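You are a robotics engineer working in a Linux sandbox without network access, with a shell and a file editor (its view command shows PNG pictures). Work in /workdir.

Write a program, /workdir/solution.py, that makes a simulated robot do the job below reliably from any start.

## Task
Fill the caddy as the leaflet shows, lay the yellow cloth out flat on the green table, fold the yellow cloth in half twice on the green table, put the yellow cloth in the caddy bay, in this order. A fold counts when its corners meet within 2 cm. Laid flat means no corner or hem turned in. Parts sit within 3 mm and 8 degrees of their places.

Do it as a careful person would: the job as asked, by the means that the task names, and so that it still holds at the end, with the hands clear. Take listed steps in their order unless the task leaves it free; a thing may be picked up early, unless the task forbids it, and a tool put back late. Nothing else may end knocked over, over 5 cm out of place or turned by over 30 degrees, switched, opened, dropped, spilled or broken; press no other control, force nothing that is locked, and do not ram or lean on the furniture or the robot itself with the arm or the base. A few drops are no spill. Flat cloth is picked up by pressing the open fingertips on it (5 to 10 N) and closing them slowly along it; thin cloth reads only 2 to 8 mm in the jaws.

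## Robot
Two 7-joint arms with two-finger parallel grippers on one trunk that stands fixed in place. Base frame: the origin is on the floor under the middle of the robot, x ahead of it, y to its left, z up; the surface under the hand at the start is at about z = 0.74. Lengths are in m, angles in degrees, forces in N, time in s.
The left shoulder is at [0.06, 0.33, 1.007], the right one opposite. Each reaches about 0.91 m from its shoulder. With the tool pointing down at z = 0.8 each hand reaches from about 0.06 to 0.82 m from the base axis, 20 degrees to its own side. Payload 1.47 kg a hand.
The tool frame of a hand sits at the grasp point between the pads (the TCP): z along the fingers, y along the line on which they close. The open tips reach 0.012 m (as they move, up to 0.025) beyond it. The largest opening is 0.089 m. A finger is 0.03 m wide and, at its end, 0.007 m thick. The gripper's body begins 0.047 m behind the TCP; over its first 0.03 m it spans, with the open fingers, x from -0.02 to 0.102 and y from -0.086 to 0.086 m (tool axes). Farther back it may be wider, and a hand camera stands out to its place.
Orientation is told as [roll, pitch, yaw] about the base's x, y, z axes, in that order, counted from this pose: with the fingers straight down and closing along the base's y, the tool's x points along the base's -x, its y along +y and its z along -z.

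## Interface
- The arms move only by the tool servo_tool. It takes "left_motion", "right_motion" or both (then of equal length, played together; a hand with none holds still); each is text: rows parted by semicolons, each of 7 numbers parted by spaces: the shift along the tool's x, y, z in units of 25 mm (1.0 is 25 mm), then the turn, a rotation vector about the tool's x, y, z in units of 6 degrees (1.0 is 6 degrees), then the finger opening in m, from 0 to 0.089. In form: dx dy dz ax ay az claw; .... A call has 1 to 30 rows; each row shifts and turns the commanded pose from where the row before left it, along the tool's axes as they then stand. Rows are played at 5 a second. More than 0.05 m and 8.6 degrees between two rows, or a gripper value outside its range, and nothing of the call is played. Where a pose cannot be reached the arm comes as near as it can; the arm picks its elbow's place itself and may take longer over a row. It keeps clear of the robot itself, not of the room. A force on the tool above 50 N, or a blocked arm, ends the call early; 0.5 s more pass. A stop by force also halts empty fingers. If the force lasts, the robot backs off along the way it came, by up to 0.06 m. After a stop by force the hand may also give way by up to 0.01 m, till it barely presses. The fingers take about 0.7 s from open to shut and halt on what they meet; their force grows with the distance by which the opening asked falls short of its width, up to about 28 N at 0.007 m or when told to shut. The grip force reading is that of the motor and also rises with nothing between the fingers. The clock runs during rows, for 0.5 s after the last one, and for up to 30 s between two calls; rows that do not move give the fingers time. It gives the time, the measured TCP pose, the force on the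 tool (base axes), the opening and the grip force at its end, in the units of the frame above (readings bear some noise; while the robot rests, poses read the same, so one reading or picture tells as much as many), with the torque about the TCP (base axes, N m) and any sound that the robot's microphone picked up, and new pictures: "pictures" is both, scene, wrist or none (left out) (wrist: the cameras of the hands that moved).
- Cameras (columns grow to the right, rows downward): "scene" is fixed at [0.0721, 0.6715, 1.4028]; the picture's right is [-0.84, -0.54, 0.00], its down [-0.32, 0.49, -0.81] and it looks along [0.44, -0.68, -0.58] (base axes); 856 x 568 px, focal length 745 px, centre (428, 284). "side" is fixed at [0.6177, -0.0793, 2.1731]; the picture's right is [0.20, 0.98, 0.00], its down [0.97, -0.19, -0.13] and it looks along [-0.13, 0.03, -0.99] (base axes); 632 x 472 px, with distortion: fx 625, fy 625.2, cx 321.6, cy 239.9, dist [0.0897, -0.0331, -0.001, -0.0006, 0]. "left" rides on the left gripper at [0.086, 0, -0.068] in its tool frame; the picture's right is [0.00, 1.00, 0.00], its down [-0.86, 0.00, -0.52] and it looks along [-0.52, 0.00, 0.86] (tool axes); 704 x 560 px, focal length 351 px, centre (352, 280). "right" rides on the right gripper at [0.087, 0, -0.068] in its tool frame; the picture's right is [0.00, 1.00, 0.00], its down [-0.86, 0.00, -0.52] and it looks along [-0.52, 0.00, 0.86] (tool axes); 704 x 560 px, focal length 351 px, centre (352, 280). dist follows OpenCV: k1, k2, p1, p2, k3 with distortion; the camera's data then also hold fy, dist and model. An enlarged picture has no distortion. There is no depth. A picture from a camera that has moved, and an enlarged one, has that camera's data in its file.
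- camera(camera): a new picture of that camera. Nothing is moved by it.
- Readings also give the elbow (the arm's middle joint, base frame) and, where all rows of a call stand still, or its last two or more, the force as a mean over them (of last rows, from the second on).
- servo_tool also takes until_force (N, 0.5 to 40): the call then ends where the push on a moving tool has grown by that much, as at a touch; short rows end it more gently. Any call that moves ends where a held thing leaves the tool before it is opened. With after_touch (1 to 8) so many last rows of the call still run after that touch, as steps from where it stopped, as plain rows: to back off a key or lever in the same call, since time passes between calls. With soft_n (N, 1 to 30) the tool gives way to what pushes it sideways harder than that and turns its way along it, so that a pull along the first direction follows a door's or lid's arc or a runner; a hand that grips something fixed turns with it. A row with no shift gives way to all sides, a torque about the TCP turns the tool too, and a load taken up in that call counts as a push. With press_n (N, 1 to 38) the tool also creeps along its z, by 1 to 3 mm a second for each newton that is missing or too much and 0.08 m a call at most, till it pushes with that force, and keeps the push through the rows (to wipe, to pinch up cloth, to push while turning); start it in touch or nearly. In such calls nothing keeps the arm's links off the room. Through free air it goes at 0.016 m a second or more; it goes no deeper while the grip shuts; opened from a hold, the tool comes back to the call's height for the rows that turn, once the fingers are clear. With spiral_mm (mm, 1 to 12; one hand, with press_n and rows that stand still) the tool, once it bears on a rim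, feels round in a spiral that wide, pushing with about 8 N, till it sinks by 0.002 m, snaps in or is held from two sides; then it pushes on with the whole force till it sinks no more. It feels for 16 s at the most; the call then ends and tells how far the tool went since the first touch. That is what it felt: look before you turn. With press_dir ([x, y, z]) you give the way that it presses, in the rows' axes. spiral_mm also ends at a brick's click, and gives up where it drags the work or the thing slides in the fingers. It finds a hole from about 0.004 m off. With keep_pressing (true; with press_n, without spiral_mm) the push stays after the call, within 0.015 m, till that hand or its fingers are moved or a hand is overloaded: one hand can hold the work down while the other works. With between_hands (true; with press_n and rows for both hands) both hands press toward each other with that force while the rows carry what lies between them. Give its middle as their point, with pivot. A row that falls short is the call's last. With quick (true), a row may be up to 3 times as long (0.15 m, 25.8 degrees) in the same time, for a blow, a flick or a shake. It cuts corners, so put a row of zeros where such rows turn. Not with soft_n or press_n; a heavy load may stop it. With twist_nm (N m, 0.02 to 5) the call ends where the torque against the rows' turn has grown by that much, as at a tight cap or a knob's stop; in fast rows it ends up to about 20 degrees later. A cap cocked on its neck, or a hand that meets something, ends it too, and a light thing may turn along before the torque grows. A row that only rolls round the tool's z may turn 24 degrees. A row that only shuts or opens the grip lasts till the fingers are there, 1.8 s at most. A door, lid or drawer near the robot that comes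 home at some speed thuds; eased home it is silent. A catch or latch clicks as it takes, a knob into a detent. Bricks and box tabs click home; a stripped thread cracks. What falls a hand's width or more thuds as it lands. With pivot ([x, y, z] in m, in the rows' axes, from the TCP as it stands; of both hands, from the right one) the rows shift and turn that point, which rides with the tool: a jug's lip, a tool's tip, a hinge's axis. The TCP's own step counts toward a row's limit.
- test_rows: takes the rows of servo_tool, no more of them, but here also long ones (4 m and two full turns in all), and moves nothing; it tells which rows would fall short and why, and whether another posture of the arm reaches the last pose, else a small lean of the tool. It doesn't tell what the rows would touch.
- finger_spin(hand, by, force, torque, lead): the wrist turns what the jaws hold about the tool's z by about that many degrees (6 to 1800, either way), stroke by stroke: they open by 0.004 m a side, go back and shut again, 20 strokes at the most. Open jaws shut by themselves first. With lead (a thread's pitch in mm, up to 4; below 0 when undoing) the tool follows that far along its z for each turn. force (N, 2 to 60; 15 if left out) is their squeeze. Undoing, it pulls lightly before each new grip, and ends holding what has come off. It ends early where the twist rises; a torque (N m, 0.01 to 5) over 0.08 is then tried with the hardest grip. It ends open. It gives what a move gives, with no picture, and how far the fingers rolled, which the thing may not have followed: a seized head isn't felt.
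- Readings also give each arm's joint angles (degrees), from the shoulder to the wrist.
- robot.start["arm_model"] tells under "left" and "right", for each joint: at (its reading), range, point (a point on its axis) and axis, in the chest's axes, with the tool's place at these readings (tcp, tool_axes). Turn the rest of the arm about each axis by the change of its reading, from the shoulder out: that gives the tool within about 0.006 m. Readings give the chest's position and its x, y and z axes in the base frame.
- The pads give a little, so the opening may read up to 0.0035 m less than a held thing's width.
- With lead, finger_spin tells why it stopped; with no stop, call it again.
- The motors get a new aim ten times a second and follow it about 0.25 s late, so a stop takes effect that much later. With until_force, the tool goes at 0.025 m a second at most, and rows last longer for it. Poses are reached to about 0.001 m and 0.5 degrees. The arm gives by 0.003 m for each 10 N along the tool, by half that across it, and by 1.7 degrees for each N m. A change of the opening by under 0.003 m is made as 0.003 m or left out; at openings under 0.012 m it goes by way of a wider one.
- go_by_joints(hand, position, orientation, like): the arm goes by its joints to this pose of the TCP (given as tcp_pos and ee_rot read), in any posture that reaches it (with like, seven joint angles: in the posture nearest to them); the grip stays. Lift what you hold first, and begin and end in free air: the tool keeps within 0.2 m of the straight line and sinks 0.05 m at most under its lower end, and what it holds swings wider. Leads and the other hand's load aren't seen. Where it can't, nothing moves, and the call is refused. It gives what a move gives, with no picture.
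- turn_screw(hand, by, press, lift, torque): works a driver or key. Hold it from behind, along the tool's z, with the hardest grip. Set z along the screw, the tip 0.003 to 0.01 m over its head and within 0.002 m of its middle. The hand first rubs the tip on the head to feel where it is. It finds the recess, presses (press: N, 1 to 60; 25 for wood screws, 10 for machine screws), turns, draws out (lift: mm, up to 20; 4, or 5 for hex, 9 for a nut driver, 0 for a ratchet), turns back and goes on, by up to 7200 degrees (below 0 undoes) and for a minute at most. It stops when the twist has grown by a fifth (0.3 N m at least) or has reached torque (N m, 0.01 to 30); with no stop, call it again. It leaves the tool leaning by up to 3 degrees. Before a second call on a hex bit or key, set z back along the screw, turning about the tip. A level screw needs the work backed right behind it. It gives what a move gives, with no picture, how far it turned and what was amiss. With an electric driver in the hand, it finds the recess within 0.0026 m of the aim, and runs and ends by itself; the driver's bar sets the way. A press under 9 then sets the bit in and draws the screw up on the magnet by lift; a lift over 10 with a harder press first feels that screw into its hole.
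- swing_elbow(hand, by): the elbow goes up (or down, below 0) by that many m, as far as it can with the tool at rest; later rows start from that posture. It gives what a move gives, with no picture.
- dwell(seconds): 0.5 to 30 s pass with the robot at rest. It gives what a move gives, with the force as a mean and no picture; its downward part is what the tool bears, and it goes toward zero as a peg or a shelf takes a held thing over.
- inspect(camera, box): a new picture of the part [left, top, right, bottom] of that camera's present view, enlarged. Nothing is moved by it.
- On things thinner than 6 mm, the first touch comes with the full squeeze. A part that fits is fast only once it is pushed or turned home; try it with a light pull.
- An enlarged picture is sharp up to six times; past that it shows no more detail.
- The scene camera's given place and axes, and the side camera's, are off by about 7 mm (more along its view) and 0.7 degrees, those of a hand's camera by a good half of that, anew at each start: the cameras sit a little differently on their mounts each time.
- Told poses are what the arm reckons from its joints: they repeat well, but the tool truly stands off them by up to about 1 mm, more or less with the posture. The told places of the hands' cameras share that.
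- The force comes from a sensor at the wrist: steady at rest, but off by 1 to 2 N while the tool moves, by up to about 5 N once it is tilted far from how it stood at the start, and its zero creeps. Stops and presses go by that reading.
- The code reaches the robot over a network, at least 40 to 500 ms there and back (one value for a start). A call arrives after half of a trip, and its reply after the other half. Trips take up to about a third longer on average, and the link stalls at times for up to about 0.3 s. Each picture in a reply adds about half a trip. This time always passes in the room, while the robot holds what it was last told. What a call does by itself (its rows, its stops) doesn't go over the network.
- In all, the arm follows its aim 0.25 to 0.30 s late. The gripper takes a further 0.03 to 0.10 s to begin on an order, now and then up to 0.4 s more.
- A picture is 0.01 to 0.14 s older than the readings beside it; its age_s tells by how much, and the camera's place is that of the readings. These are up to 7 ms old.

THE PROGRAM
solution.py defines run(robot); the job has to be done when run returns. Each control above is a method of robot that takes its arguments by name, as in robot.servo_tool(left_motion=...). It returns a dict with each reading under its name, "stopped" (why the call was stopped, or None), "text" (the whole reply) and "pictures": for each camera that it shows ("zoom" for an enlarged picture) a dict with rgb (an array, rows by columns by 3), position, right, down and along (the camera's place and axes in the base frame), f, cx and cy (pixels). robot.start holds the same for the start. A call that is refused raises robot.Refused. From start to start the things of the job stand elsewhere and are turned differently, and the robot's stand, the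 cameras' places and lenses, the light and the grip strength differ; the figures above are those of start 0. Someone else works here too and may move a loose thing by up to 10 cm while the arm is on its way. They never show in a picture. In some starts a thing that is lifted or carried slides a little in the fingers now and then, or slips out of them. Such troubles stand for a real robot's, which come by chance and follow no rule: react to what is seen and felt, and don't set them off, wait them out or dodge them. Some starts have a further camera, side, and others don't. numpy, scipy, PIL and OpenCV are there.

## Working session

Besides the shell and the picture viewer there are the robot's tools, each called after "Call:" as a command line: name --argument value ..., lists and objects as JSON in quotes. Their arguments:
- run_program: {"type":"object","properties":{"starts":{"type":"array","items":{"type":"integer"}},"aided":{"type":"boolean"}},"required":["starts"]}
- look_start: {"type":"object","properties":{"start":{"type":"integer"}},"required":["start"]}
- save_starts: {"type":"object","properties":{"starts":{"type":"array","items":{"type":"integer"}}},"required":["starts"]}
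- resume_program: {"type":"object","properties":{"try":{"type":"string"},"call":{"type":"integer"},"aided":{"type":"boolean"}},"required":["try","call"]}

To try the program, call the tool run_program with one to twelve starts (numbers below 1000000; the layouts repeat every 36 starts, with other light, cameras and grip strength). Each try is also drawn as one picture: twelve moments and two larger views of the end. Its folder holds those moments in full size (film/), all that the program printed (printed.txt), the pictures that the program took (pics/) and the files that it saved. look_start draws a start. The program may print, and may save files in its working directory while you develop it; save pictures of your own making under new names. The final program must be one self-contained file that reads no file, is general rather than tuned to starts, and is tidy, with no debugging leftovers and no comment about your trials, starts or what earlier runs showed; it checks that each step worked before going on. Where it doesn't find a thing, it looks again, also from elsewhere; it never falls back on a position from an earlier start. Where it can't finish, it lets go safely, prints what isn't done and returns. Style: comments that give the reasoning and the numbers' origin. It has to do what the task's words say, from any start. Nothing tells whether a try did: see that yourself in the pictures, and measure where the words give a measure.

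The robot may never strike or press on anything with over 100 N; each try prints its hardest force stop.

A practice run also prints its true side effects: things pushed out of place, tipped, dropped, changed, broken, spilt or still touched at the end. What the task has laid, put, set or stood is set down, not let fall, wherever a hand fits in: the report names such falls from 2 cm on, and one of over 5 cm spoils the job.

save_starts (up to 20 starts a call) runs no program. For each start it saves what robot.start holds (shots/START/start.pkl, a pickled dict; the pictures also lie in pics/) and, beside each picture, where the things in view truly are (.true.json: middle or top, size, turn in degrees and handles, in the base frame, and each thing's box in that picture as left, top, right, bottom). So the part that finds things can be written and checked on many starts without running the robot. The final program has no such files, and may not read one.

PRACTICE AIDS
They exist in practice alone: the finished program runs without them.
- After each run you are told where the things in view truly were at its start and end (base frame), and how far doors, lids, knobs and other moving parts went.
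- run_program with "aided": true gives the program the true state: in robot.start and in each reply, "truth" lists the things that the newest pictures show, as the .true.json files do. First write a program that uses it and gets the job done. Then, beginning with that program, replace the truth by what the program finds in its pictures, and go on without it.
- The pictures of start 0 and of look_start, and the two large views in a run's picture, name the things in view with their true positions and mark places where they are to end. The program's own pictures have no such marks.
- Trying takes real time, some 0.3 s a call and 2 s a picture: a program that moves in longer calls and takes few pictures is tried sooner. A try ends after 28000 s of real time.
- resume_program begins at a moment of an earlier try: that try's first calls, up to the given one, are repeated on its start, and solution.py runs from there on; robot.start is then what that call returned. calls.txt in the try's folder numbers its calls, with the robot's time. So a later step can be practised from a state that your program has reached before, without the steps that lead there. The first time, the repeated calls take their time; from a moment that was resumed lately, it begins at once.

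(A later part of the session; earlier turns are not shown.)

```bash
cd /workdir && ls && wc -l src/*.py exp4.py exp3.py && cat src/10_core.py
```

```text
exp1.py
exp2.py
exp3.py
exp4.py
exp5.py
lib0.py
log.txt
pics
runs
shots
solution.py
src
start0
tools
v
   304 src/10_core.py
    50 src/20_see.py
   160 src/30_caddy.py
   204 src/40_parts.py
   146 src/50_bench.py
   334 src/60_fill.py
   124 src/70_cloth.py
   510 src/80_handle.py
   161 src/85_fold.py
    85 src/dbg.py
     4 src/layouts.py
    32 exp4.py
    10 exp3.py
  2124 total
from functools import cached_property
from itertools import product

import numpy as np
import cv2
from scipy.ndimage import gaussian_filter1d, map_coordinates
from scipy.optimize import least_squares, minimize
from scipy.spatial.transform import Rotation

# ---------------------------------------------------------------- the robot

TABLE = 0.74                # table height, from the task's text
TIP = 0.025                 # nearly shut fingertips reach this far beyond the TCP
WIDE = 0.089                # largest opening
SHOULDER = {"left": np.array([0.06, 0.33, 1.007]), "right": np.array([0.06, -0.33, 1.007])}
# From the arm model: upper arm and forearm together are 0.649 m long; the TCP lies
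# 0.247 m beyond the wrist along the tool and 0.076 m beside it.
ARM, WRIST_BACK, WRIST_SIDE = 0.649, 0.247, 0.076
DOWN = np.diag([-1.0, 1.0, -1.0])   # tool axes at roll, pitch and yaw 0


class Trouble(Exception):
    """A step did not go as planned; the caller looks again and decides anew."""


def unit(v):
    return np.asarray(v, float) / max(np.linalg.norm(v), 1e-9)


def heading(v):
    return np.degrees(np.arctan2(v[1], v[0]))


def towards(angle):
    return np.array([np.cos(np.radians(angle)), np.sin(np.radians(angle))])


def wrap(angle, period=360.0):
    return (angle + period / 2) % period - period / 2


def lean_matrix(lean):
    return cv2.Rodrigues(np.radians([lean[1], -lean[0], 0.0]))[0]


class Pose:
    """A TCP pose: place, yaw, and lean (the level direction in which the fingers point
    away from straight down; its length is the angle). The yaw is not wrapped, so that
    a move between two poses turns the way that the last joint has room for."""

    def __init__(self, xy, z, yaw, lean=(0.0, 0.0)):
        self.p = np.array([xy[0], xy[1], z], float)
        self.yaw = float(yaw)
        self.lean = np.array(lean, float)
        c, s = towards(yaw)
        self.axes = lean_matrix(self.lean) @ np.array([[c, -s, 0], [s, c, 0], [0, 0, 1]]) @ DOWN

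    def world(self, points):
        return self.p + np.asarray(points) @ self.axes.T

    def at(self, z):
        return Pose(self.p, z, self.yaw, self.lean)

    def shifted(self, d):
        return Pose(self.p + d, self.p[2] + d[2], self.yaw, self.lean)

    def mix(self, other, t):
        p = self.p + t * (other.p - self.p)
        return Pose(p, p[2], self.yaw + t * (other.yaw - self.yaw), self.lean + t * (other.lean - self.lean))

    def row_to(self, other, opening):
        """The servo's row, in its units of 25 mm and 6 degrees."""
        spin = Rotation.from_matrix(self.axes.T @ other.axes).as_rotvec(degrees=True)
        return [*(self.axes.T @ (other.p - self.p) / 0.025), *(spin / 6), opening]


def azimuth(hand, p):
    return heading(np.asarray(p[:2]) - SHOULDER[hand][:2])


def mid_yaw(hand, p):
    """The yaw at which the last joint is in the middle of its range."""
    return azimuth(hand, p) + (180.0 if hand == "left" else -180.0)


def yaw_choices(hand, p, yaw, period=180.0):
    """The yaws, whole periods apart, that the last joint (175 degrees each way) allows."""
    all_turns = yaw + period * np.arange(-round(720 / period), round(720 / period) + 1)
    return [y for y in all_turns if abs(y - mid_yaw(hand, p)) <= 172]


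def stretch_of(hand, pose):
    """Distance from shoulder to wrist at this pose."""
    z = pose.axes[:, 2]
    d = pose.p - WRIST_BACK * z - SHOULDER[hand]
    along = d @ z
    return np.hypot(along, np.linalg.norm(d - along * z) - WRIST_SIDE)


def reaching(hand, xy, z, yaw, spare=0.02):
    """The pose at this place with the least outward lean that brings it into reach."""
    out = towards(azimuth(hand, xy))
    for angle in range(0, 76, 3):
        pose = Pose(xy, z, yaw, angle * out)
        if stretch_of(hand, pose) <= ARM - spare:
            break
    return pose


class Arm:
    """The arm's kinematics, from the model that the robot gives at the start."""

    def __init__(self, hand, start):
        model, chest = start["arm_model"][hand], np.array(start["chest position"])
        self.hand, self.at, self.range = hand, np.array(model["at"]), np.array(model["range"])
        self.axis, self.point = [unit(a) for a in model["axis"]], np.array(model["point"]) + chest
        self.tcp, self.tool = np.array(model["tcp"]) + chest, np.array(model["tool_axes"]).T

    def forward(self, joints):
        """The TCP, the tool's axes, and a point on each joint's axis and its direction."""
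        turn, shift, points, axes = np.eye(3), np.zeros(3), [], []
        for axis, point, angle in zip(self.axis, self.point, np.radians(joints - self.at)):
            points.append(turn @ point + shift)
            axes.append(turn @ axis)
            turn = turn @ cv2.Rodrigues(axis * angle)[0]
            shift = points[-1] - turn @ point
        return turn @ self.tcp + shift, turn @ self.tool, np.array(points), np.array(axes)

    def solve(self, pose):
        """The joint angles for a pose with the elbow straight up (third joint at 0), which
        keeps it from the wall and the wrist from its ends; None if there are none."""
        if stretch_of(self.hand, pose) > ARM:
            return None
        sign = 1 if self.hand == "left" else -1
        joints = np.array([azimuth(self.hand, pose.p), 10, 0, 95, 0, 70, sign * (pose.yaw - mid_yaw(self.hand, pose.p))])
        free = np.arange(7) != 2
        for _ in range(25):
            tcp, tool, points, axes = self.forward(joints)
            miss = np.concatenate([pose.p - tcp, 0.3 * cv2.Rodrigues(pose.axes @ tool.T)[0].ravel()])
            if np.linalg.norm(miss) < 0.0005:
                # The elbow is straight at 23 degrees; near that the tool can't be steered.
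                inside = np.all(joints > self.range[:, 0] + 5) and np.all(joints < self.range[:, 1] - 5) and joints[3] > 40
                return joints if inside and abs(joints[4]) < 100 else None
            slopes = np.vstack([np.cross(axes, tcp - points).T, 0.3 * axes.T])[:, free]
            step = np.degrees(np.linalg.solve(slopes.T @ slopes + 1e-5 * np.eye(6), slopes.T @ miss))
            joints[free] += step * min(1, 25 / np.abs(step).max())
        return None


class Rig:
    """Moves in the base frame, on top of the robot's rows."""

    def __init__(self, robot):
        self.robot = robot
        self.now = dict(robot.start)
        self.arms = {h: Arm(h, robot.start) for h in SHOULDER}
        self.asked = {h: 0.0 if self.width(h) < 0.012 else self.width(h) for h in SHOULDER}
        self.aim = {h: None for h in SHOULDER}              # the commanded poses, where known
        self.mount = {h: np.zeros(6) for h in SHOULDER}     # corrections of the hand cameras

    def note(self, reply):
        self.now.update(reply)
        return reply

    @staticmethod
    def check(stopped):
        if stopped:
            raise Trouble(stopped)

    def width(self, hand):
        return self.now[hand + "_grip_width"]

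    def force(self, hand):
        return np.array(self.now[hand + "_contact_force"], float)

    def joints(self, hand):
        return np.array(self.now[hand + "_joint angles"], float)

    def pose(self, hand):
        p, joints = self.now[hand + "_tcp_pos"], self.joints(hand)
        axes = Rotation.from_euler("xyz", self.now[hand + "_ee_rot"], degrees=True).as_matrix() @ DOWN
        lean = unit(axes[:2, 2]) * np.degrees(np.arccos(np.clip(-axes[2, 2], -1, 1)))
        yaw = heading(lean_matrix(lean).T @ axes @ DOWN[:, 0])
        near = mid_yaw(hand, p) + (joints[6] if hand == "left" else -joints[6])
        return Pose(p, p[2], near + wrap(yaw - near), lean)

    def commanded(self, hand):
        """Rows count from the commanded pose. The arm rests up to 1 mm and 0.5 degrees off
        it, so the reading stands in for it only where it is not known."""
        aim = self.aim[hand]
        return aim if aim is not None and self.is_at(hand, aim, 0.002, 1.0) else self.pose(hand)

    def is_at(self, hand, pose, within=0.003, degrees=2.5):
        now = self.pose(hand)
        return (np.linalg.norm(now.p - pose.p) < within
                and np.hypot(now.yaw - pose.yaw, np.linalg.norm(now.lean - pose.lean)) < degrees)

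    def swing(self, hand, pose, joints):
        """Goes to a pose by the joints, each turning evenly to these angles. The robot refuses
        a swing that strays far from the straight line; such a one is made in three parts."""
        def attempt(position, axes, like):
            angles = Rotation.from_matrix(axes @ DOWN).as_euler("xyz", degrees=True)
            try:
                self.note(self.robot.go_by_joints(hand=hand, position=position.tolist(), orientation=angles.tolist(), like=like.tolist()))
            except self.robot.Refused:
                return "the move was refused"
            return self.now["stopped"]

        first, self.aim[hand] = self.joints(hand), pose
        stopped = attempt(pose.p, pose.axes, joints)
        if stopped == "the move was refused":
            for between in (first + (joints - first) / 3, joints - (joints - first) / 3):
                self.check(attempt(*self.arms[hand].forward(between)[:2], between))
            stopped = attempt(pose.p, pose.axes, joints)
        return stopped

    def play(self, rows, **options):
        """Plays rows of any number; tells why they were stopped, or None."""
        if "press_n" in options:
            self.aim.update({hand: None for hand in rows})
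        for i in range(0, len(next(iter(rows.values()))), 30):
            texts = {h + "_motion": ";".join(" ".join("%.5f" % v for v in row) for row in r[i:i + 30])
                     for h, r in rows.items()}
            if self.note(self.robot.servo_tool(**texts, **options))["stopped"]:
                self.aim.update({hand: None for hand in rows})
                return self.now["stopped"]
        return None

    def go(self, ways, grip=None, speed=0.22, settle=0, **options):
        """Moves one or both hands, in step, through their lists of poses."""
        ways = {h: [self.commanded(h)] + (w if isinstance(w, list) else [w]) for h, w in ways.items()}
        for hand in ways if grip is not None else ():
            self.asked[hand] = grip
        rows = {h: [] for h in ways}
        turn = 16.0 if options.get("quick") else 8.0        # degrees a row; 8.6 are allowed
        for k in range(len(next(iter(ways.values()))) - 1):
            count = max(max(np.linalg.norm(w[k + 1].p - w[k].p) / (speed / 5),
                            np.hypot(w[k + 1].yaw - w[k].yaw, np.linalg.norm(w[k + 1].lean - w[k].lean)) / turn)
                        for w in ways.values())
            count = max(1, int(np.ceil(count)))
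            for hand, w in ways.items():
                steps = [w[k].mix(w[k + 1], i / count) for i in range(count + 1)]
                rows[hand] += [a.row_to(b, self.asked[hand]) for a, b in zip(steps, steps[1:])]
        for hand in ways:
            self.aim[hand] = ways[hand][-1]
            rows[hand] += [[0] * 6 + [self.asked[hand]]] * settle
        return self.play(rows, **options)

    def fingers(self, hands, openings, **options):
        """Sets the openings one after the other, with the tools at rest."""
        for hand in hands:
            self.asked[hand] = openings[-1]
        return self.play({h: [[0] * 6 + [w] for w in openings] for h in hands}, **options)

    def look(self, hand):
        picture = self.note(self.robot.camera(camera=hand))["pictures"][hand]
        return View(picture, self.mount[hand], self.width(hand))


class View:
    """A picture with its pinhole camera, corrected by a shift and a turn in its own axes."""

    def __init__(self, picture, mount=np.zeros(6), opening=WIDE):
        self.rgb, self.opening = picture["rgb"], opening
        self.told_origin = np.array(picture["position"], float)
        told = np.column_stack([picture["right"], picture["down"], picture["along"]])
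        self.told_axes = Rotation.from_matrix(told).as_matrix()
        self.lens = np.array([[picture["f"], 0, picture["cx"] - 0.5],
                              [0, picture.get("fy", picture["f"]), picture["cy"] - 0.5], [0, 0, 1]])
        if picture.get("dist") is not None:
            self.rgb = cv2.undistort(self.rgb, self.lens, np.array(picture["dist"], float))
        self.correct(mount)

    @cached_property
    def image(self):
        return balanced(self.rgb)

    @cached_property
    def masks(self):
        return colour_masks(self.image)

    def correct(self, mount):
        self.origin = self.told_origin + self.told_axes @ mount[:3]
        self.axes = self.told_axes @ Rotation.from_rotvec(mount[3:]).as_matrix()

    def pixel(self, points):
        q = (np.asarray(points, float) - self.origin) @ self.axes @ self.lens.T
        return q[..., :2] / np.maximum(q[..., 2:], 1e-6)

    def pixel_size(self, point):
        return max((point - self.origin) @ self.axes[:, 2], 0.02) / self.lens[0, 0]

    def point(self, pixels, z):
        """Where the rays through these pixels meet the level z."""
        pixels = np.asarray(pixels, float)
        rays = np.concatenate([pixels, np.ones_like(pixels[..., :1])], -1) @ np.linalg.inv(self.lens).T @ self.axes.T
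        return self.origin + rays * (z - self.origin[2]) / rays[..., 2:]

    def from_above(self, image, corner, size, z, step=0.001):
        """The image laid out on the level z: rows run along x and columns along y from the corner."""
        level = np.column_stack([[0, step, 0], [step, 0, 0], np.array([*corner, z]) - self.origin])
        shape = (int(size[1] / step), int(size[0] / step))
        return cv2.warpPerspective(image, self.lens @ self.axes.T @ level, shape,
                                   flags=cv2.INTER_LINEAR | cv2.WARP_INVERSE_MAP)
```

```bash
cd /workdir && cat src/80_handle.py
```

```text
# ---------------------------------------------------------------- holding the cloth

LAYER = 0.0013      # a pressed layer, measured by touch
HANG = 0.33         # fingertips this high above the table let the cloth hang free from two corners


def holding(bench, hand, xy, height, yaw, lean=(0, 0)):
    """The pose with the fingertips so high above this place that is in reach and clear of
    things, leaning out no more than it has to."""
    points = hand_points(0.0)
    for angle, aside in product(range(0, 69, 4), (0, -25, 25)):
        pose = Pose((0, 0), 0, yaw, lean + angle * towards(azimuth(hand, xy) + aside))
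        pose = pose.shifted(lifted(xy, 0) - pose.world((0, 0, TIP)))
        pose = pose.shifted((0, 0, TABLE + height - pose.world(points)[:, 2].min()))
        if stretch_of(hand, pose) < ARM - 0.02 and bench.clearance(pose.world(points)) > 0.008:
            return pose
    raise Trouble("a place for the cloth is out of reach")


def arms_apart(bench, poses):
    """The gap between the two arms at these poses, each covered with a row of balls."""
    balls = []
    for hand, pose in poses.items():
        joints = bench.posture(hand, pose)
        if joints is None:
            return -np.inf
        elbow, wrist = bench.rig.arms[hand].forward(joints)[2][3:5]
        tool = pose.world([(0, 0, 0), (0, 0, -0.07), (0, 0, -0.15), (0, 0, -0.23), (0.09, 0, -0.07)])
        balls.append(np.vstack([tool, np.linspace(wrist, elbow, 4)]))
    radii = np.array([0.035, 0.062, 0.062, 0.065, 0.035, 0.06, 0.075, 0.09, 0.1])
    return (np.linalg.norm(balls[0][:, None] - balls[1], axis=2) - radii[:, None] - radii).min()


def as_ways(stations):
    return {hand: [poses[hand] for poses in stations] for hand in stations[0]}


class Pinch:
    """Where the fingers gather the cloth, the direction in which they close (into the cloth, if
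    it is at the rim), and the opening from which they start. With both fingers on the cloth,
    friction draws up the top layer alone. At a hem the inner finger pins all layers and stands
    still, while the outer one, lower by a step, pushes them up against it."""

    def __init__(self, xy, across, opening, step=0.0):
        self.xy, self.across, self.opening, self.step = np.array(xy, float), unit(across), opening, step
        self.held = self.xy + (step > 0) * (opening / 2 - 0.006) * self.across

    @classmethod
    def at_hem(cls, xy, inward, opening=0.036, step=0.0015):
        """With the outer finger 5 mm off the hem."""
        return cls(xy + (opening / 2 - 0.005) * unit(inward), inward, opening, step)

    @classmethod
    def choices(cls, vertex, along):
        """The pinches at a vertex, those that close most squarely to this direction first. Where
        the cloth is rolled or lies in an unknown number of layers, both fingers go on it."""
        if vertex.clean > 0.4:
            pinches = [cls.at_hem(vertex.xy + 0.02 * leg, inward) for leg, inward in vertex.legs]
            return sorted(pinches, key=lambda pinch: abs(pinch.across @ along))
        turns = [0] + sorted((40, -40), key=lambda turn: abs(turned(vertex.inward, turn) @ along))
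        return [cls(vertex.xy + 0.028 * vertex.inward, turned(vertex.inward, turn), 0.04) for turn in turns]

    def tilt(self, opening):
        """The lean that makes the step; the outer fingertip, 7 mm thick, bears with its outer edge."""
        return min(np.degrees(self.step / (opening + 0.007)), 16) * self.across

    def poses(self, bench, hand):
        """The poses for it, each with its slant. A hand may slant about the line of the jaws
        alone, since both fingertips have to bear; they then do so with a corner."""
        if self.xy[0] + (self.across[0] if self.step < 0 else -abs(self.across[0])) * self.opening / 2 < bench.front + 0.004:
            return []
        floor = BAY_FLOOR if bench.caddy.in_bay(self.xy) > 0 else TABLE
        points, found = hand_points(self.opening), []
        for yaw, slant in product(yaw_choices(hand, self.xy, heading(self.across) - 90), (0, 9, -9, 18, -18, 27, -27, 36, -36)):
            pose = Pose((0, 0), 0, yaw, slant * towards(yaw) + self.tilt(self.opening))
            pose = pose.shifted(lifted(self.xy, 0) - pose.world((np.clip(slant / 2500, -0.01, 0.01), 0, TIP)))
            pose = pose.shifted((0, 0, floor - pose.world(points)[:, 2].min()))
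            if stretch_of(hand, pose.shifted((0, 0, 0.07))) < ARM - 0.012 and bench.clearance(pose.world(points)) > 0.006:
                found.append((abs(slant), pose))
        return found

    def pose(self, bench, hand, yaw):
        """The most upright pose for it near this yaw."""
        for _, pose in sorted(self.poses(bench, hand), key=lambda option: option[0] + 0.1 * abs(option[1].yaw - yaw)):
            if bench.posture(hand, pose) is not None:
                return pose
        raise Trouble("the cloth is out of reach")

    def narrowed(self, pose, opening):
        """The pose with the inner fingertip in the same place, at another opening."""
        side = np.sign(pose.axes[:2, 1] @ self.across)
        pin = pose.world((0, side * self.opening / 2, tip_reach(self.opening)))
        pose = Pose((0, 0), 0, pose.yaw, pose.lean + self.tilt(opening) - self.tilt(self.opening))
        return pose.shifted(pin - pose.world((0, side * opening / 2, tip_reach(opening))))

    def rows(self, pose, openings):
        """Rows that move the outer finger alone. The arm follows a row later than the fingers
        do, so its part comes a row earlier."""
        poses = [self.narrowed(pose, opening) for opening in [*openings, openings[-1]]]
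        return [a.row_to(b, opening) for a, b, opening in zip(poses, poses[1:], openings)]


def has_cloth(rig, hand):
    """Empty jaws read 0; a single layer reads 1.5 mm."""
    return rig.asked[hand] == 0 and rig.width(hand) > 0.0007


def check_grip(rig, hands):
    if not all(has_cloth(rig, hand) for hand in hands):
        raise Trouble("the cloth is not in the fingers")


def hover(bench, pinches, poses):
    for hand in sorted(poses):
        bench.travel(hand, poses[hand].shifted((0, 0, 0.06)), pinches[hand].opening)


def pressing(pose):
    return {"press_n": 7, "press_dir": [float(v) for v in pose.axes.T @ (0, 0, -1)]}


def press_down(rig, hand, pose, opening):
    """Sets the fingertips down with 7 N. The push stays when its call ends."""
    rig.go({hand: pose.shifted((0, 0, 0.001))}, grip=opening, speed=0.025, until_force=5)
    rig.fingers([hand], [opening] * 3, **pressing(pose))


def gather(rig, pinches, poses):
    """Presses the open fingertips on the cloth with 7 N, shuts them and lifts them a little. The
    push stays when its call ends, so two hands can pin the cloth before either draws at it."""
    rig.check(rig.go({hand: pose.shifted((0, 0, 0.02)) for hand, pose in poses.items()}, speed=0.1))
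    for hand, pose in poses.items():
        press_down(rig, hand, pose, pinches[hand].opening)
        log('   PRESS',hand,pinches[hand].step,pinches[hand].opening,1000*(rig.pose(hand).p[2]-pose.p[2]),float(rig.force(hand)[2]),'at',1000*cross(np.array(rig.now[hand+'_torque'])[:2],pinches[hand].across)/-max(rig.force(hand)[2],1)) #D
    for hand, pose in poses.items():
        if pinches[hand].step:
            rig.play({hand: pinches[hand].rows(pose, np.arange(pinches[hand].opening, 0.0119, -0.004))}, **pressing(pose))
    rig.fingers(list(poses), [0.0])
    log('   SHUT',[(h,rig.width(h),rig.now[h+'_grasp_force'],float(rig.force(h)[2])) for h in poses]) #D
    if ZOOM: [zoom(rig,'shut',h) for h in poses] #D
    # Friction on the table may stall the fingers; they close fully once the push is off.
    rig.go({hand: [rig.pose(hand).shifted((0, 0, up)) for up in (0.004, 0.004, 0.022)] for hand in poses}, speed=0.05)
    rig.aim.update({hand: None for hand in poses})


def take_hold(bench, pinches, poses, deeper=0.012):
    """Pinches the cloth from above; a hand that comes up empty tries again, farther in."""
    rig, empty = bench.rig, poses
    gather(rig, pinches, poses)
    log('   GRIP',[(h,rig.width(h),rig.now[h+'_grasp_force'],pinches[h].opening,pinches[h].step,round(np.linalg.norm(poses[h].lean))) for h in poses]) #D
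    for _ in range(2):
        empty = {hand: pose.shifted(lifted(deeper * pinches[hand].across, 0)) for hand, pose in empty.items() if not has_cloth(rig, hand)}
        if empty and min(bench.clearance(pose.world(hand_points(0.045))) for pose in empty.values()) > 0.002:
            for hand in empty:
                rig.fingers([hand], [pinches[hand].opening] * 2)
            gather(rig, pinches, empty)
            log('   REGRIP',[(h,rig.width(h),rig.now[h+'_grasp_force']) for h in empty]) #D
    check_grip(rig, poses)


def release(rig, hands, outward, sweep=0.025):
    """The gathered cloth stands doubled between the fingers. The front one makes way for it to
    spring open, while the rear one stays and then strokes it flat on its way out."""
    if ZOOM: [zoom(rig,'laid',h) for h in hands] #D
    rig.fingers(hands, [0.014] * 3)
    for ahead, up, opening in ((0.015, tip_reach(0.04) - TIP, 0.04), (sweep, 0, 0.04), (0, 0.05, 0.055)):
        rig.go({hand: rig.commanded(hand).shifted(lifted(ahead * outward, up)) for hand in hands}, grip=opening,
               speed=0.05 if ahead else 0.12, settle=ahead < 0.02)
        if ZOOM and ahead: [zoom(rig,'rel',h) for h in hands] #D


def stand_back(bench):
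    """The right hand waits above the caddy's bay, out of the left camera's way."""
    xy, now = bench.caddy.xy + (-0.12, -0.08), bench.rig.pose("right")
    pose = reaching("right", xy, 0.96, np.clip(now.yaw, -270, -60), 0.04)
    if not bench.rig.is_at("right", pose, 0.01):
        bench.travel("right", pose, 0.055)


def check_caddy(bench):
    """From where it waits, the right hand sees whether the caddy has been moved."""
    stand_back(bench)
    if not track_caddy(bench, bench.rig.look("right")):
        park(bench, "left")
        find_caddy_again(bench, "right")
        stand_back(bench)


def trail(bench, hand):
    """Lets the cloth hang from one hand and lays it out towards the caddy, so that the held point
    comes to lie where the right hand reaches it. Gives that place."""
    rig, end = bench.rig, np.array([bench.front + 0.17, bench.caddy.xy[1] + 0.22])
    # By one corner it hangs 0.38 m long. The last 0.08 m drag it, which unrolls a tucked-in tip.
    course = ((0.46, 0.42), (0.45, 0.39), (0.33, 0.31), (0.16, 0.14), (0.03, 0.03), (0, 0.006))
    yaw, now = 180 if hand == "left" else -180, rig.pose(hand)
    for share in (1, 0.7, 0.4, 0.1):
        try:
            up = holding(bench, hand, np.maximum(now.p[:2], (bench.front + 0.06, -1)), max(0.25, now.p[2] - TABLE - TIP), now.yaw)
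            way = [up] + [holding(bench, hand, end + (0, share * behind), height, yaw) for behind, height in course]
        except Trouble:
            continue
        rig.check(rig.go({hand: way}, speed=0.2))
        release(rig, [hand], towards(-90))
        return end
    raise Trouble("there is no room to lay the cloth")


def put_down(bench):
    """After a mishap: lays down what either hand still holds, and lets go."""
    rig = bench.rig
    hands = [hand for hand in SHOULDER if has_cloth(rig, hand)]
    if hands and rig.pose(hands[0]).p[2] > TABLE + 0.08:
        try:
            if hands[0] == "left":
                rig.fingers(["right"], [0.03] * 2)
                stand_back(bench)
            else:
                park(bench, "left")
            trail(bench, hands[0])
        except Trouble:
            pass
    for hand in SHOULDER:
        if has_cloth(rig, hand):
            rig.go({hand: rig.pose(hand).at(TABLE + TIP + 0.01)}, speed=0.025, until_force=4)
        if rig.asked[hand] == 0 or rig.pose(hand).p[2] < TABLE + 0.05:
            rig.fingers([hand], [0.035] * 3)
            rig.go({hand: rig.pose(hand).shifted((0, 0, 0.06))})


# ---------------------------------------------------------------- laying it flat

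def square_round(outline):
    """The corners of the square that the cloth would cover with its turned-in parts opened. Where
    that is not plain, it is the far hem that is missing, as that was held last."""
    def corners(x):
        return x[:2] + turned(SIDE / 2 * np.array([(-1, -1), (1, -1), (1, 1), (-1, 1)]), x[2])

    def misfit(x):
        outside = np.abs(turned(outline.points[::4] - x[:2], -x[2])).max(1) - SIDE / 2
        return np.log1p((outside / 0.003) ** 2).clip(0, 2.5).mean() + 100 * np.maximum(outside - 0.003, 0).mean() - 5 * x[0]

    box = np.float64(cv2.boxPoints(cv2.minAreaRect(np.float32(outline.points))))
    starts = [(*(b + SIDE / 2 * (unit(a - b) + unit(c - b))), heading(a - b)) for a, b, c in zip(box, np.roll(box, 1, 0), np.roll(box, 2, 0))]
    fits = [minimize(misfit, x, method="Nelder-Mead", options={"initial_simplex": x + np.diag([0.004, 0.004, 2, 0])[:, :3], "xatol": 0.01, "fatol": 1e-3})
            for x in np.array(starts)]
    return corners(min(fits, key=lambda fit: fit.fun).x)


def flaws_of(outline):
    """The places at which cloth is missing from that square, the deepest first: how deep, the
    point of the outline there, and the direction outward."""
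    corners, flaws = square_round(outline), []
    for a, b in zip(corners, np.roll(corners, 1, 0)):
        for place in (a + t * (b - a) for t in (0, 0.2, 0.5, 0.8)):
            rim = outline.points[np.linalg.norm(outline.points - place, axis=1).argmin()]
            if outline.depth(place) < 0:
                # A small gap tells little of its direction; that is then outward from the middle.
                flaws.append((np.linalg.norm(place - rim), rim, unit(place - rim + 0.05 * (place - corners.mean(0)))))
    return sorted(flaws, key=lambda flaw: -flaw[0])


def smooth_out(bench, depth, rim, outward):
    """One finger pins the cloth behind a flap that lies on top of it. The other one glides
    outward just above the cloth, rolls the flap open and irons its crease."""
    rig, opening = bench.rig, min(2 * depth + 0.05, 0.084)
    stroke = Pinch(rim + (opening / 2 - depth - 0.035) * outward, -outward, opening, -0.0006)
    pose = stroke.pose(bench, "left", 180)
    first = stroke.narrowed(pose, 0.014)
    bench.travel("left", first.shifted((0, 0, 0.04)), 0.014)
    rig.check(rig.go({"left": first.shifted((0, 0, 0.014))}))
    press_down(rig, "left", first, 0.014)
    if ZOOM: zoom(bench,'pin') #D
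    rig.play({"left": stroke.rows(pose, np.linspace(0.014, opening, int(opening / 0.005)))}, **pressing(first))
    if ZOOM: zoom(bench,'spread') #D
    rig.go({"left": rig.pose("left").shifted((0, 0, 0.05))}, grip=opening)


def smoothed(bench, outline):
    """Strokes out the flaws of a cloth that is at least three quarters open, for as long as that
    helps; it can't help what is tucked under. Gives the new outline."""
    def missing(flaws):
        return sum(depth for depth, _, _ in flaws)

    flaws = flaws_of(outline) if outline.area > 0.75 * SIDE ** 2 else []
    for _ in range(4):
        done = []
        for depth, rim, outward in flaws:
            if depth > 0.007 and len(done) < 3 and all(np.linalg.norm(rim - other) > 0.07 for other in done):
                try:
                    smooth_out(bench, depth, rim, outward)
                    done.append(rim)
                except Trouble as trouble:
                    log('TROUBLE smooth',str(trouble)) #D
                    continue
        if not done:
            break
        show(outline,'smooth',[Pinch(r,(1,0),0.004) for r in done]) #D
        before, outline = missing(flaws), look_at_cloth(bench)
        flaws = flaws_of(outline)
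        state(outline,'s') #D
        if outline.is_flat() or missing(flaws) > 0.85 * before:
            break
    return outline


def rate_corners(outline, held):
    """Rates from 0 to 1 how surely each vertex is a true corner: by its look, by the rating that
    it had when it was last held, and by having hung lowest, which only a corner can do."""
    for vertex in outline.vertices:
        vertex.corner = vertex.clean
    for xy, corner in held:
        vertex = min(outline.vertices, key=lambda v: np.linalg.norm(v.xy - xy) + 3e-4 * v.angle)
        if np.linalg.norm(vertex.xy - xy) < 0.07:
            vertex.corner = max(vertex.corner, 0.7 * corner)
    if held:
        vertex = max(outline.vertices, key=lambda v: min(np.linalg.norm(v.xy - xy) for xy, _ in held))
        vertex.corner = 0.5 + 0.5 * vertex.corner


def drag_out(bench, outline, tried):
    """Lifts the cloth by its most promising tip and lays it out from there."""
    def promise(vertex):
        again = sum(np.linalg.norm(vertex.xy - xy) < 0.03 for xy in tried)
        return np.linalg.norm(vertex.xy - outline.points.mean(0)) + 0.06 * vertex.corner - 3e-4 * vertex.angle - 0.02 * again

    for vertex in sorted(outline.vertices, key=promise, reverse=True):
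        for pinch in Pinch.choices(vertex, left_of(vertex.inward)):
            if vertex.xy[1] < bench.caddy.xy[1] + 0.14:
                park(bench, "right")
            try:
                poses = {"left": pinch.pose(bench, "left", 180)}
            except Trouble:
                continue
            tried.append(vertex.xy)
            show(outline,'drag',[pinch]) #D
            hover(bench, {"left": pinch}, poses)
            take_hold(bench, {"left": pinch}, poses)
            return [(trail(bench, "left"), vertex.corner)]
    raise Trouble("the cloth is out of reach")


def abreast(bench, right, across, height, yaws, leans=None):
    """Poses for both hands, the left one so far across from the right one. Under 0.22 m apart
    the left hand leans away from the right one's camera."""
    leans = leans or dict.fromkeys(SHOULDER, np.zeros(2))
    away = unit(across) * np.clip(450 * (0.22 - np.linalg.norm(across)), 0, 30)
    return {"right": holding(bench, "right", right, height, yaws["right"], leans["right"]),
            "left": holding(bench, "left", np.add(right, across), height, yaws["left"], leans["left"] - away)}


def lane(bench, corner):
    """Where the right hand lays the cloth: its y, and the x at which it ends. Unless that hand
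    holds a corner, up to 0.08 m of cloth spread beyond it, towards the caddy."""
    def cost(option):
        aside, ahead = option
        try:
            lean = holding(bench, "right", (bench.front + ahead + 0.04, bench.caddy.xy[1] + aside), 0.003, -90).lean
        except Trouble:
            return np.inf
        # The leaflet must leave room for both hands' last stroke.
        stroke = [Pose((bench.front + ahead + 0.04, bench.caddy.xy[1] + aside + y), TABLE + TIP, -90) for y in np.arange(0.03, 0.39, 0.07)]
        cramped = min(bench.clearance(pose.world(hand_points(0.04))) for pose in stroke) < 0.006
        return 0.003 * max(np.linalg.norm(lean) - 28, 0) + cramped - ahead - 0.6 * aside

    aside, ahead = min(product((0.185, 0.205) if corner > 0.6 else (0.2, 0.23, 0.26), (0.275, 0.29, 0.305, 0.315)), key=cost)
    return bench.caddy.xy[1] + aside, bench.front + ahead


class Lift:
    """Both hands take the cloth up from their pinches and turn it till it hangs across the
    table's front edge."""

    def __init__(self, pinches, poses, ends):
        self.pinches, self.poses, self.ends = pinches, poses, ends
        self.middle, self.across = (pinches["left"].held + pinches["right"].held) / 2, pinches["left"].held - pinches["right"].held
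        # What the fingers gather along the line between the hands is missing from the span.
        along = unit(self.across)
        self.across -= along * sum(0.003 + 0.02 * abs(pinch.across @ along) * (pinch.step == 0) for pinch in pinches.values())
        self.span, self.turn = np.linalg.norm(self.across), wrap(90 - heading(self.across))
        # The right hand's camera has to point away from the tall parts in the caddy.
        self.yaws = {"right": -90, "left": min((90, 270), key=lambda yaw: abs(yaw - poses["left"].yaw - self.turn))}
        self.twist = sum(abs(poses[hand].yaw + self.turn - self.yaws[hand]) for hand in poses)

    def stations(self, bench, y):
        first, last = self.middle, np.array([max(bench.front + 0.05, 0.3), y + self.span / 2])
        stations = []
        for t, height in ((0, 0.08), (0.15, 0.2), (0.4, 0.29), (0.7, HANG), (1, HANG)):
            across = turned(self.across, t * self.turn)
            yaws = {hand: (1 - t) * pose.yaw + t * self.yaws[hand] for hand, pose in self.poses.items()}
            leans = {hand: max(0, 1 - 1.5 * t) * pose.lean for hand, pose in self.poses.items()}
            stations.append(abreast(bench, first + t * (last - first) - across / 2, across, height, yaws, leans))
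            if arms_apart(bench, stations[-1]) < 0.01:
                raise Trouble("the arms would meet")
        return stations


def edges_of(outline):
    """The nearly straight pieces of the outline that are long enough to lift the cloth by, with
    their worth, the best first. A whole hem from corner to corner is worth most."""
    edges = []
    for a, b in product(outline.vertices, repeat=2):
        length = np.linalg.norm(b.xy - a.xy)
        if 0.19 < length < SIDE + 0.025:
            stray = np.abs(cross(unit(b.xy - a.xy), outline.stretch(a.index, b.index) - a.xy)).max()
            if stray < 0.04:
                whole = np.exp(-((length - SIDE) / 0.02) ** 2) * max(a.corner, b.corner)
                worth = sum(v.corner + 0.3 * (v.angle < 110) for v in (a, b)) + 0.4 * whole + min(length, SIDE) / 0.2 - stray / 0.03
                edges.append((worth, a, b))
    return sorted(edges, key=lambda edge: -edge[0])


def plan_lift(bench, right, left):
    """The handiest way to lift the cloth by these two vertices, with its stations and lane, or None."""
    lifts = []
    if left.xy[1] - right.xy[1] > -0.07:
        # In degrees of the wrists' twist: a second choice of pinch costs 200, a degree of slant 6.
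        holds = [[(200 * rank + 6 * slant, pinch, pose) for rank, pinch in enumerate(Pinch.choices(vertex, unit(left.xy - right.xy)))
                  for slant, pose in pinch.poses(bench, hand)] for hand, vertex in (("right", right), ("left", left))]
        for r, l in product(*holds):
            lift = Lift({"right": r[1], "left": l[1]}, {"right": r[2], "left": l[2]}, {"right": right, "left": left})
            lifts.append((r[0] + l[0] + lift.twist, lift))
    for _, lift in sorted(lifts, key=lambda option: option[0])[:150]:
        if arms_apart(bench, lift.poses) > 0.01:
            y, last = lane(bench, lift.ends["right"].corner)
            try:
                return lift, lift.stations(bench, y), y, last
            except Trouble:
                continue
    return None


def lay_out(bench, lift, stations, y, last):
    """Hangs the cloth between both hands and draws it over the table's front edge onto the table,
    which smooths out all that trails behind the hands."""
    rig, span = bench.rig, lift.span
    hover(bench, lift.pinches, lift.poses)
    take_hold(bench, lift.pinches, lift.poses)
    rig.check(rig.go(as_ways(stations), speed=0.2))
    check_grip(rig, SHOULDER)
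    right, left = lift.ends["right"], lift.ends["left"]
    if min(right.clean, left.clean) < 0.4 or np.linalg.norm(right.xy - left.xy) < SIDE - 0.015:
        # There may be slack between such holds, up to the cloth's diagonal.
        rig.go({"left": rig.commanded("left").shifted((0, 0.38 - span, 0))}, speed=0.025, until_force=3)
        span = rig.pose("left").world((0, 0, TIP))[1] - y - 0.008
        log('   STRETCH',lift.span,span) #D
        check_grip(rig, SHOULDER)
    first = max(bench.front - 0.03, 0.25)
    course = ((first, HANG), (first, HANG - 0.06), (first + 0.05, HANG - 0.12), (last - 0.08, 0.045), (last - 0.02, 0.012))
    way = [abreast(bench, (x, y), (0, span), height, lift.yaws) for x, height in course]
    # The hands end with the lean that their last stroke needs.
    way.append({hand: pose.shifted((-0.04, 0, 0)) for hand, pose in abreast(bench, (last + 0.04, y), (0, span), 0.0035, lift.yaws).items()})
    rig.check(rig.go(as_ways(way), speed=0.15))
    log('   LAID',[rig.width(h) for h in SHOULDER],[rig.pose(h).lean for h in SHOULDER],[rig.is_at(h,way[-1][h]) for h in SHOULDER],y-bench.caddy.xy[1],last-bench.front) #D
    release(rig, list(SHOULDER), towards(0))
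    return [(np.array([last, y]), right.corner), (np.array([last, y + span]), left.corner)]


def ironed(bench, outline):
    """Corners that were pinched keep a curl, which would tuck them in when the cloth is folded."""
    corners = outline.quad()[0]
    for corner in corners:
        outward = unit(corner - corners.mean(0))
        try:
            smooth_out(bench, 0.012, corner - 0.012 * outward, outward)
        except Trouble as trouble:
            log('TROUBLE iron',str(trouble)) #D
            continue
    outline = look_at_cloth(bench)
    state(outline,'i') #D
    return outline


def lay_flat(bench, good_enough, folded_at=None):
    """Lifts and lays the cloth, each time by better holds, till it lies as a whole square. If it
    lies folded, its top layer alone is taken first, at the places where its corners meet."""
    held, tried, idle, best = [], [], 0, 0
    for _ in range(ROUNDS):
        try:
            check_caddy(bench)
            outline = look_at_cloth(bench)
            state(outline) #D
            outline = smoothed(bench, outline)
            if outline.is_flat() and good_enough(outline):
                outline = ironed(bench, outline)
                if outline.is_flat() and good_enough(outline):
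                    show(outline,'flat') #D
                    return outline
            rate_corners(outline, held)
            for vertex in outline.vertices if folded_at else ():
                vertex.clean, vertex.corner = 0, float(any(np.linalg.norm(vertex.xy - xy) < 0.04 for xy in folded_at))
            # Some ways of lying double come back after every lift; a drag by one tip gets out of them.
            idle = 0 if outline.area > best + 0.003 else idle + 1
            best, folded_at = max(best, outline.area), None
            edges = edges_of(outline)[:6] if outline.area > 0.026 and (idle < 3 or outline.area > 0.07) else []
            # With the later vertex in the right hand the cloth lands on its other face, which
            # brings up what is tucked under, within reach of the strokes.
            holds = [(worth + 0.4 * (right is b and outline.area > 0.065), right, left) for worth, a, b in edges for right, left in ((a, b), (b, a))]
            plan = next(filter(None, (plan_lift(bench, *hold[1:]) for hold in sorted(holds, key=lambda hold: -hold[0]))), None)
            log('   EDGES',[('%.2f'%w,a.xy.round(2).tolist(),b.xy.round(2).tolist(),'*'*bool(plan and {a,b}==set(plan[0].ends.values()))) for w,a,b in edges]) #D
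            if plan:
                show(outline,'lift',plan[0].pinches.values()) #D
                held = lay_out(bench, *plan)
            else:
                held, best = drag_out(bench, outline, tried), 0
        except Trouble as trouble:
            log('TROUBLE',str(trouble)); print('!',str(trouble)[:24],end=' ') #D
            put_down(bench)
    raise Trouble("it did not come to lie flat")
```

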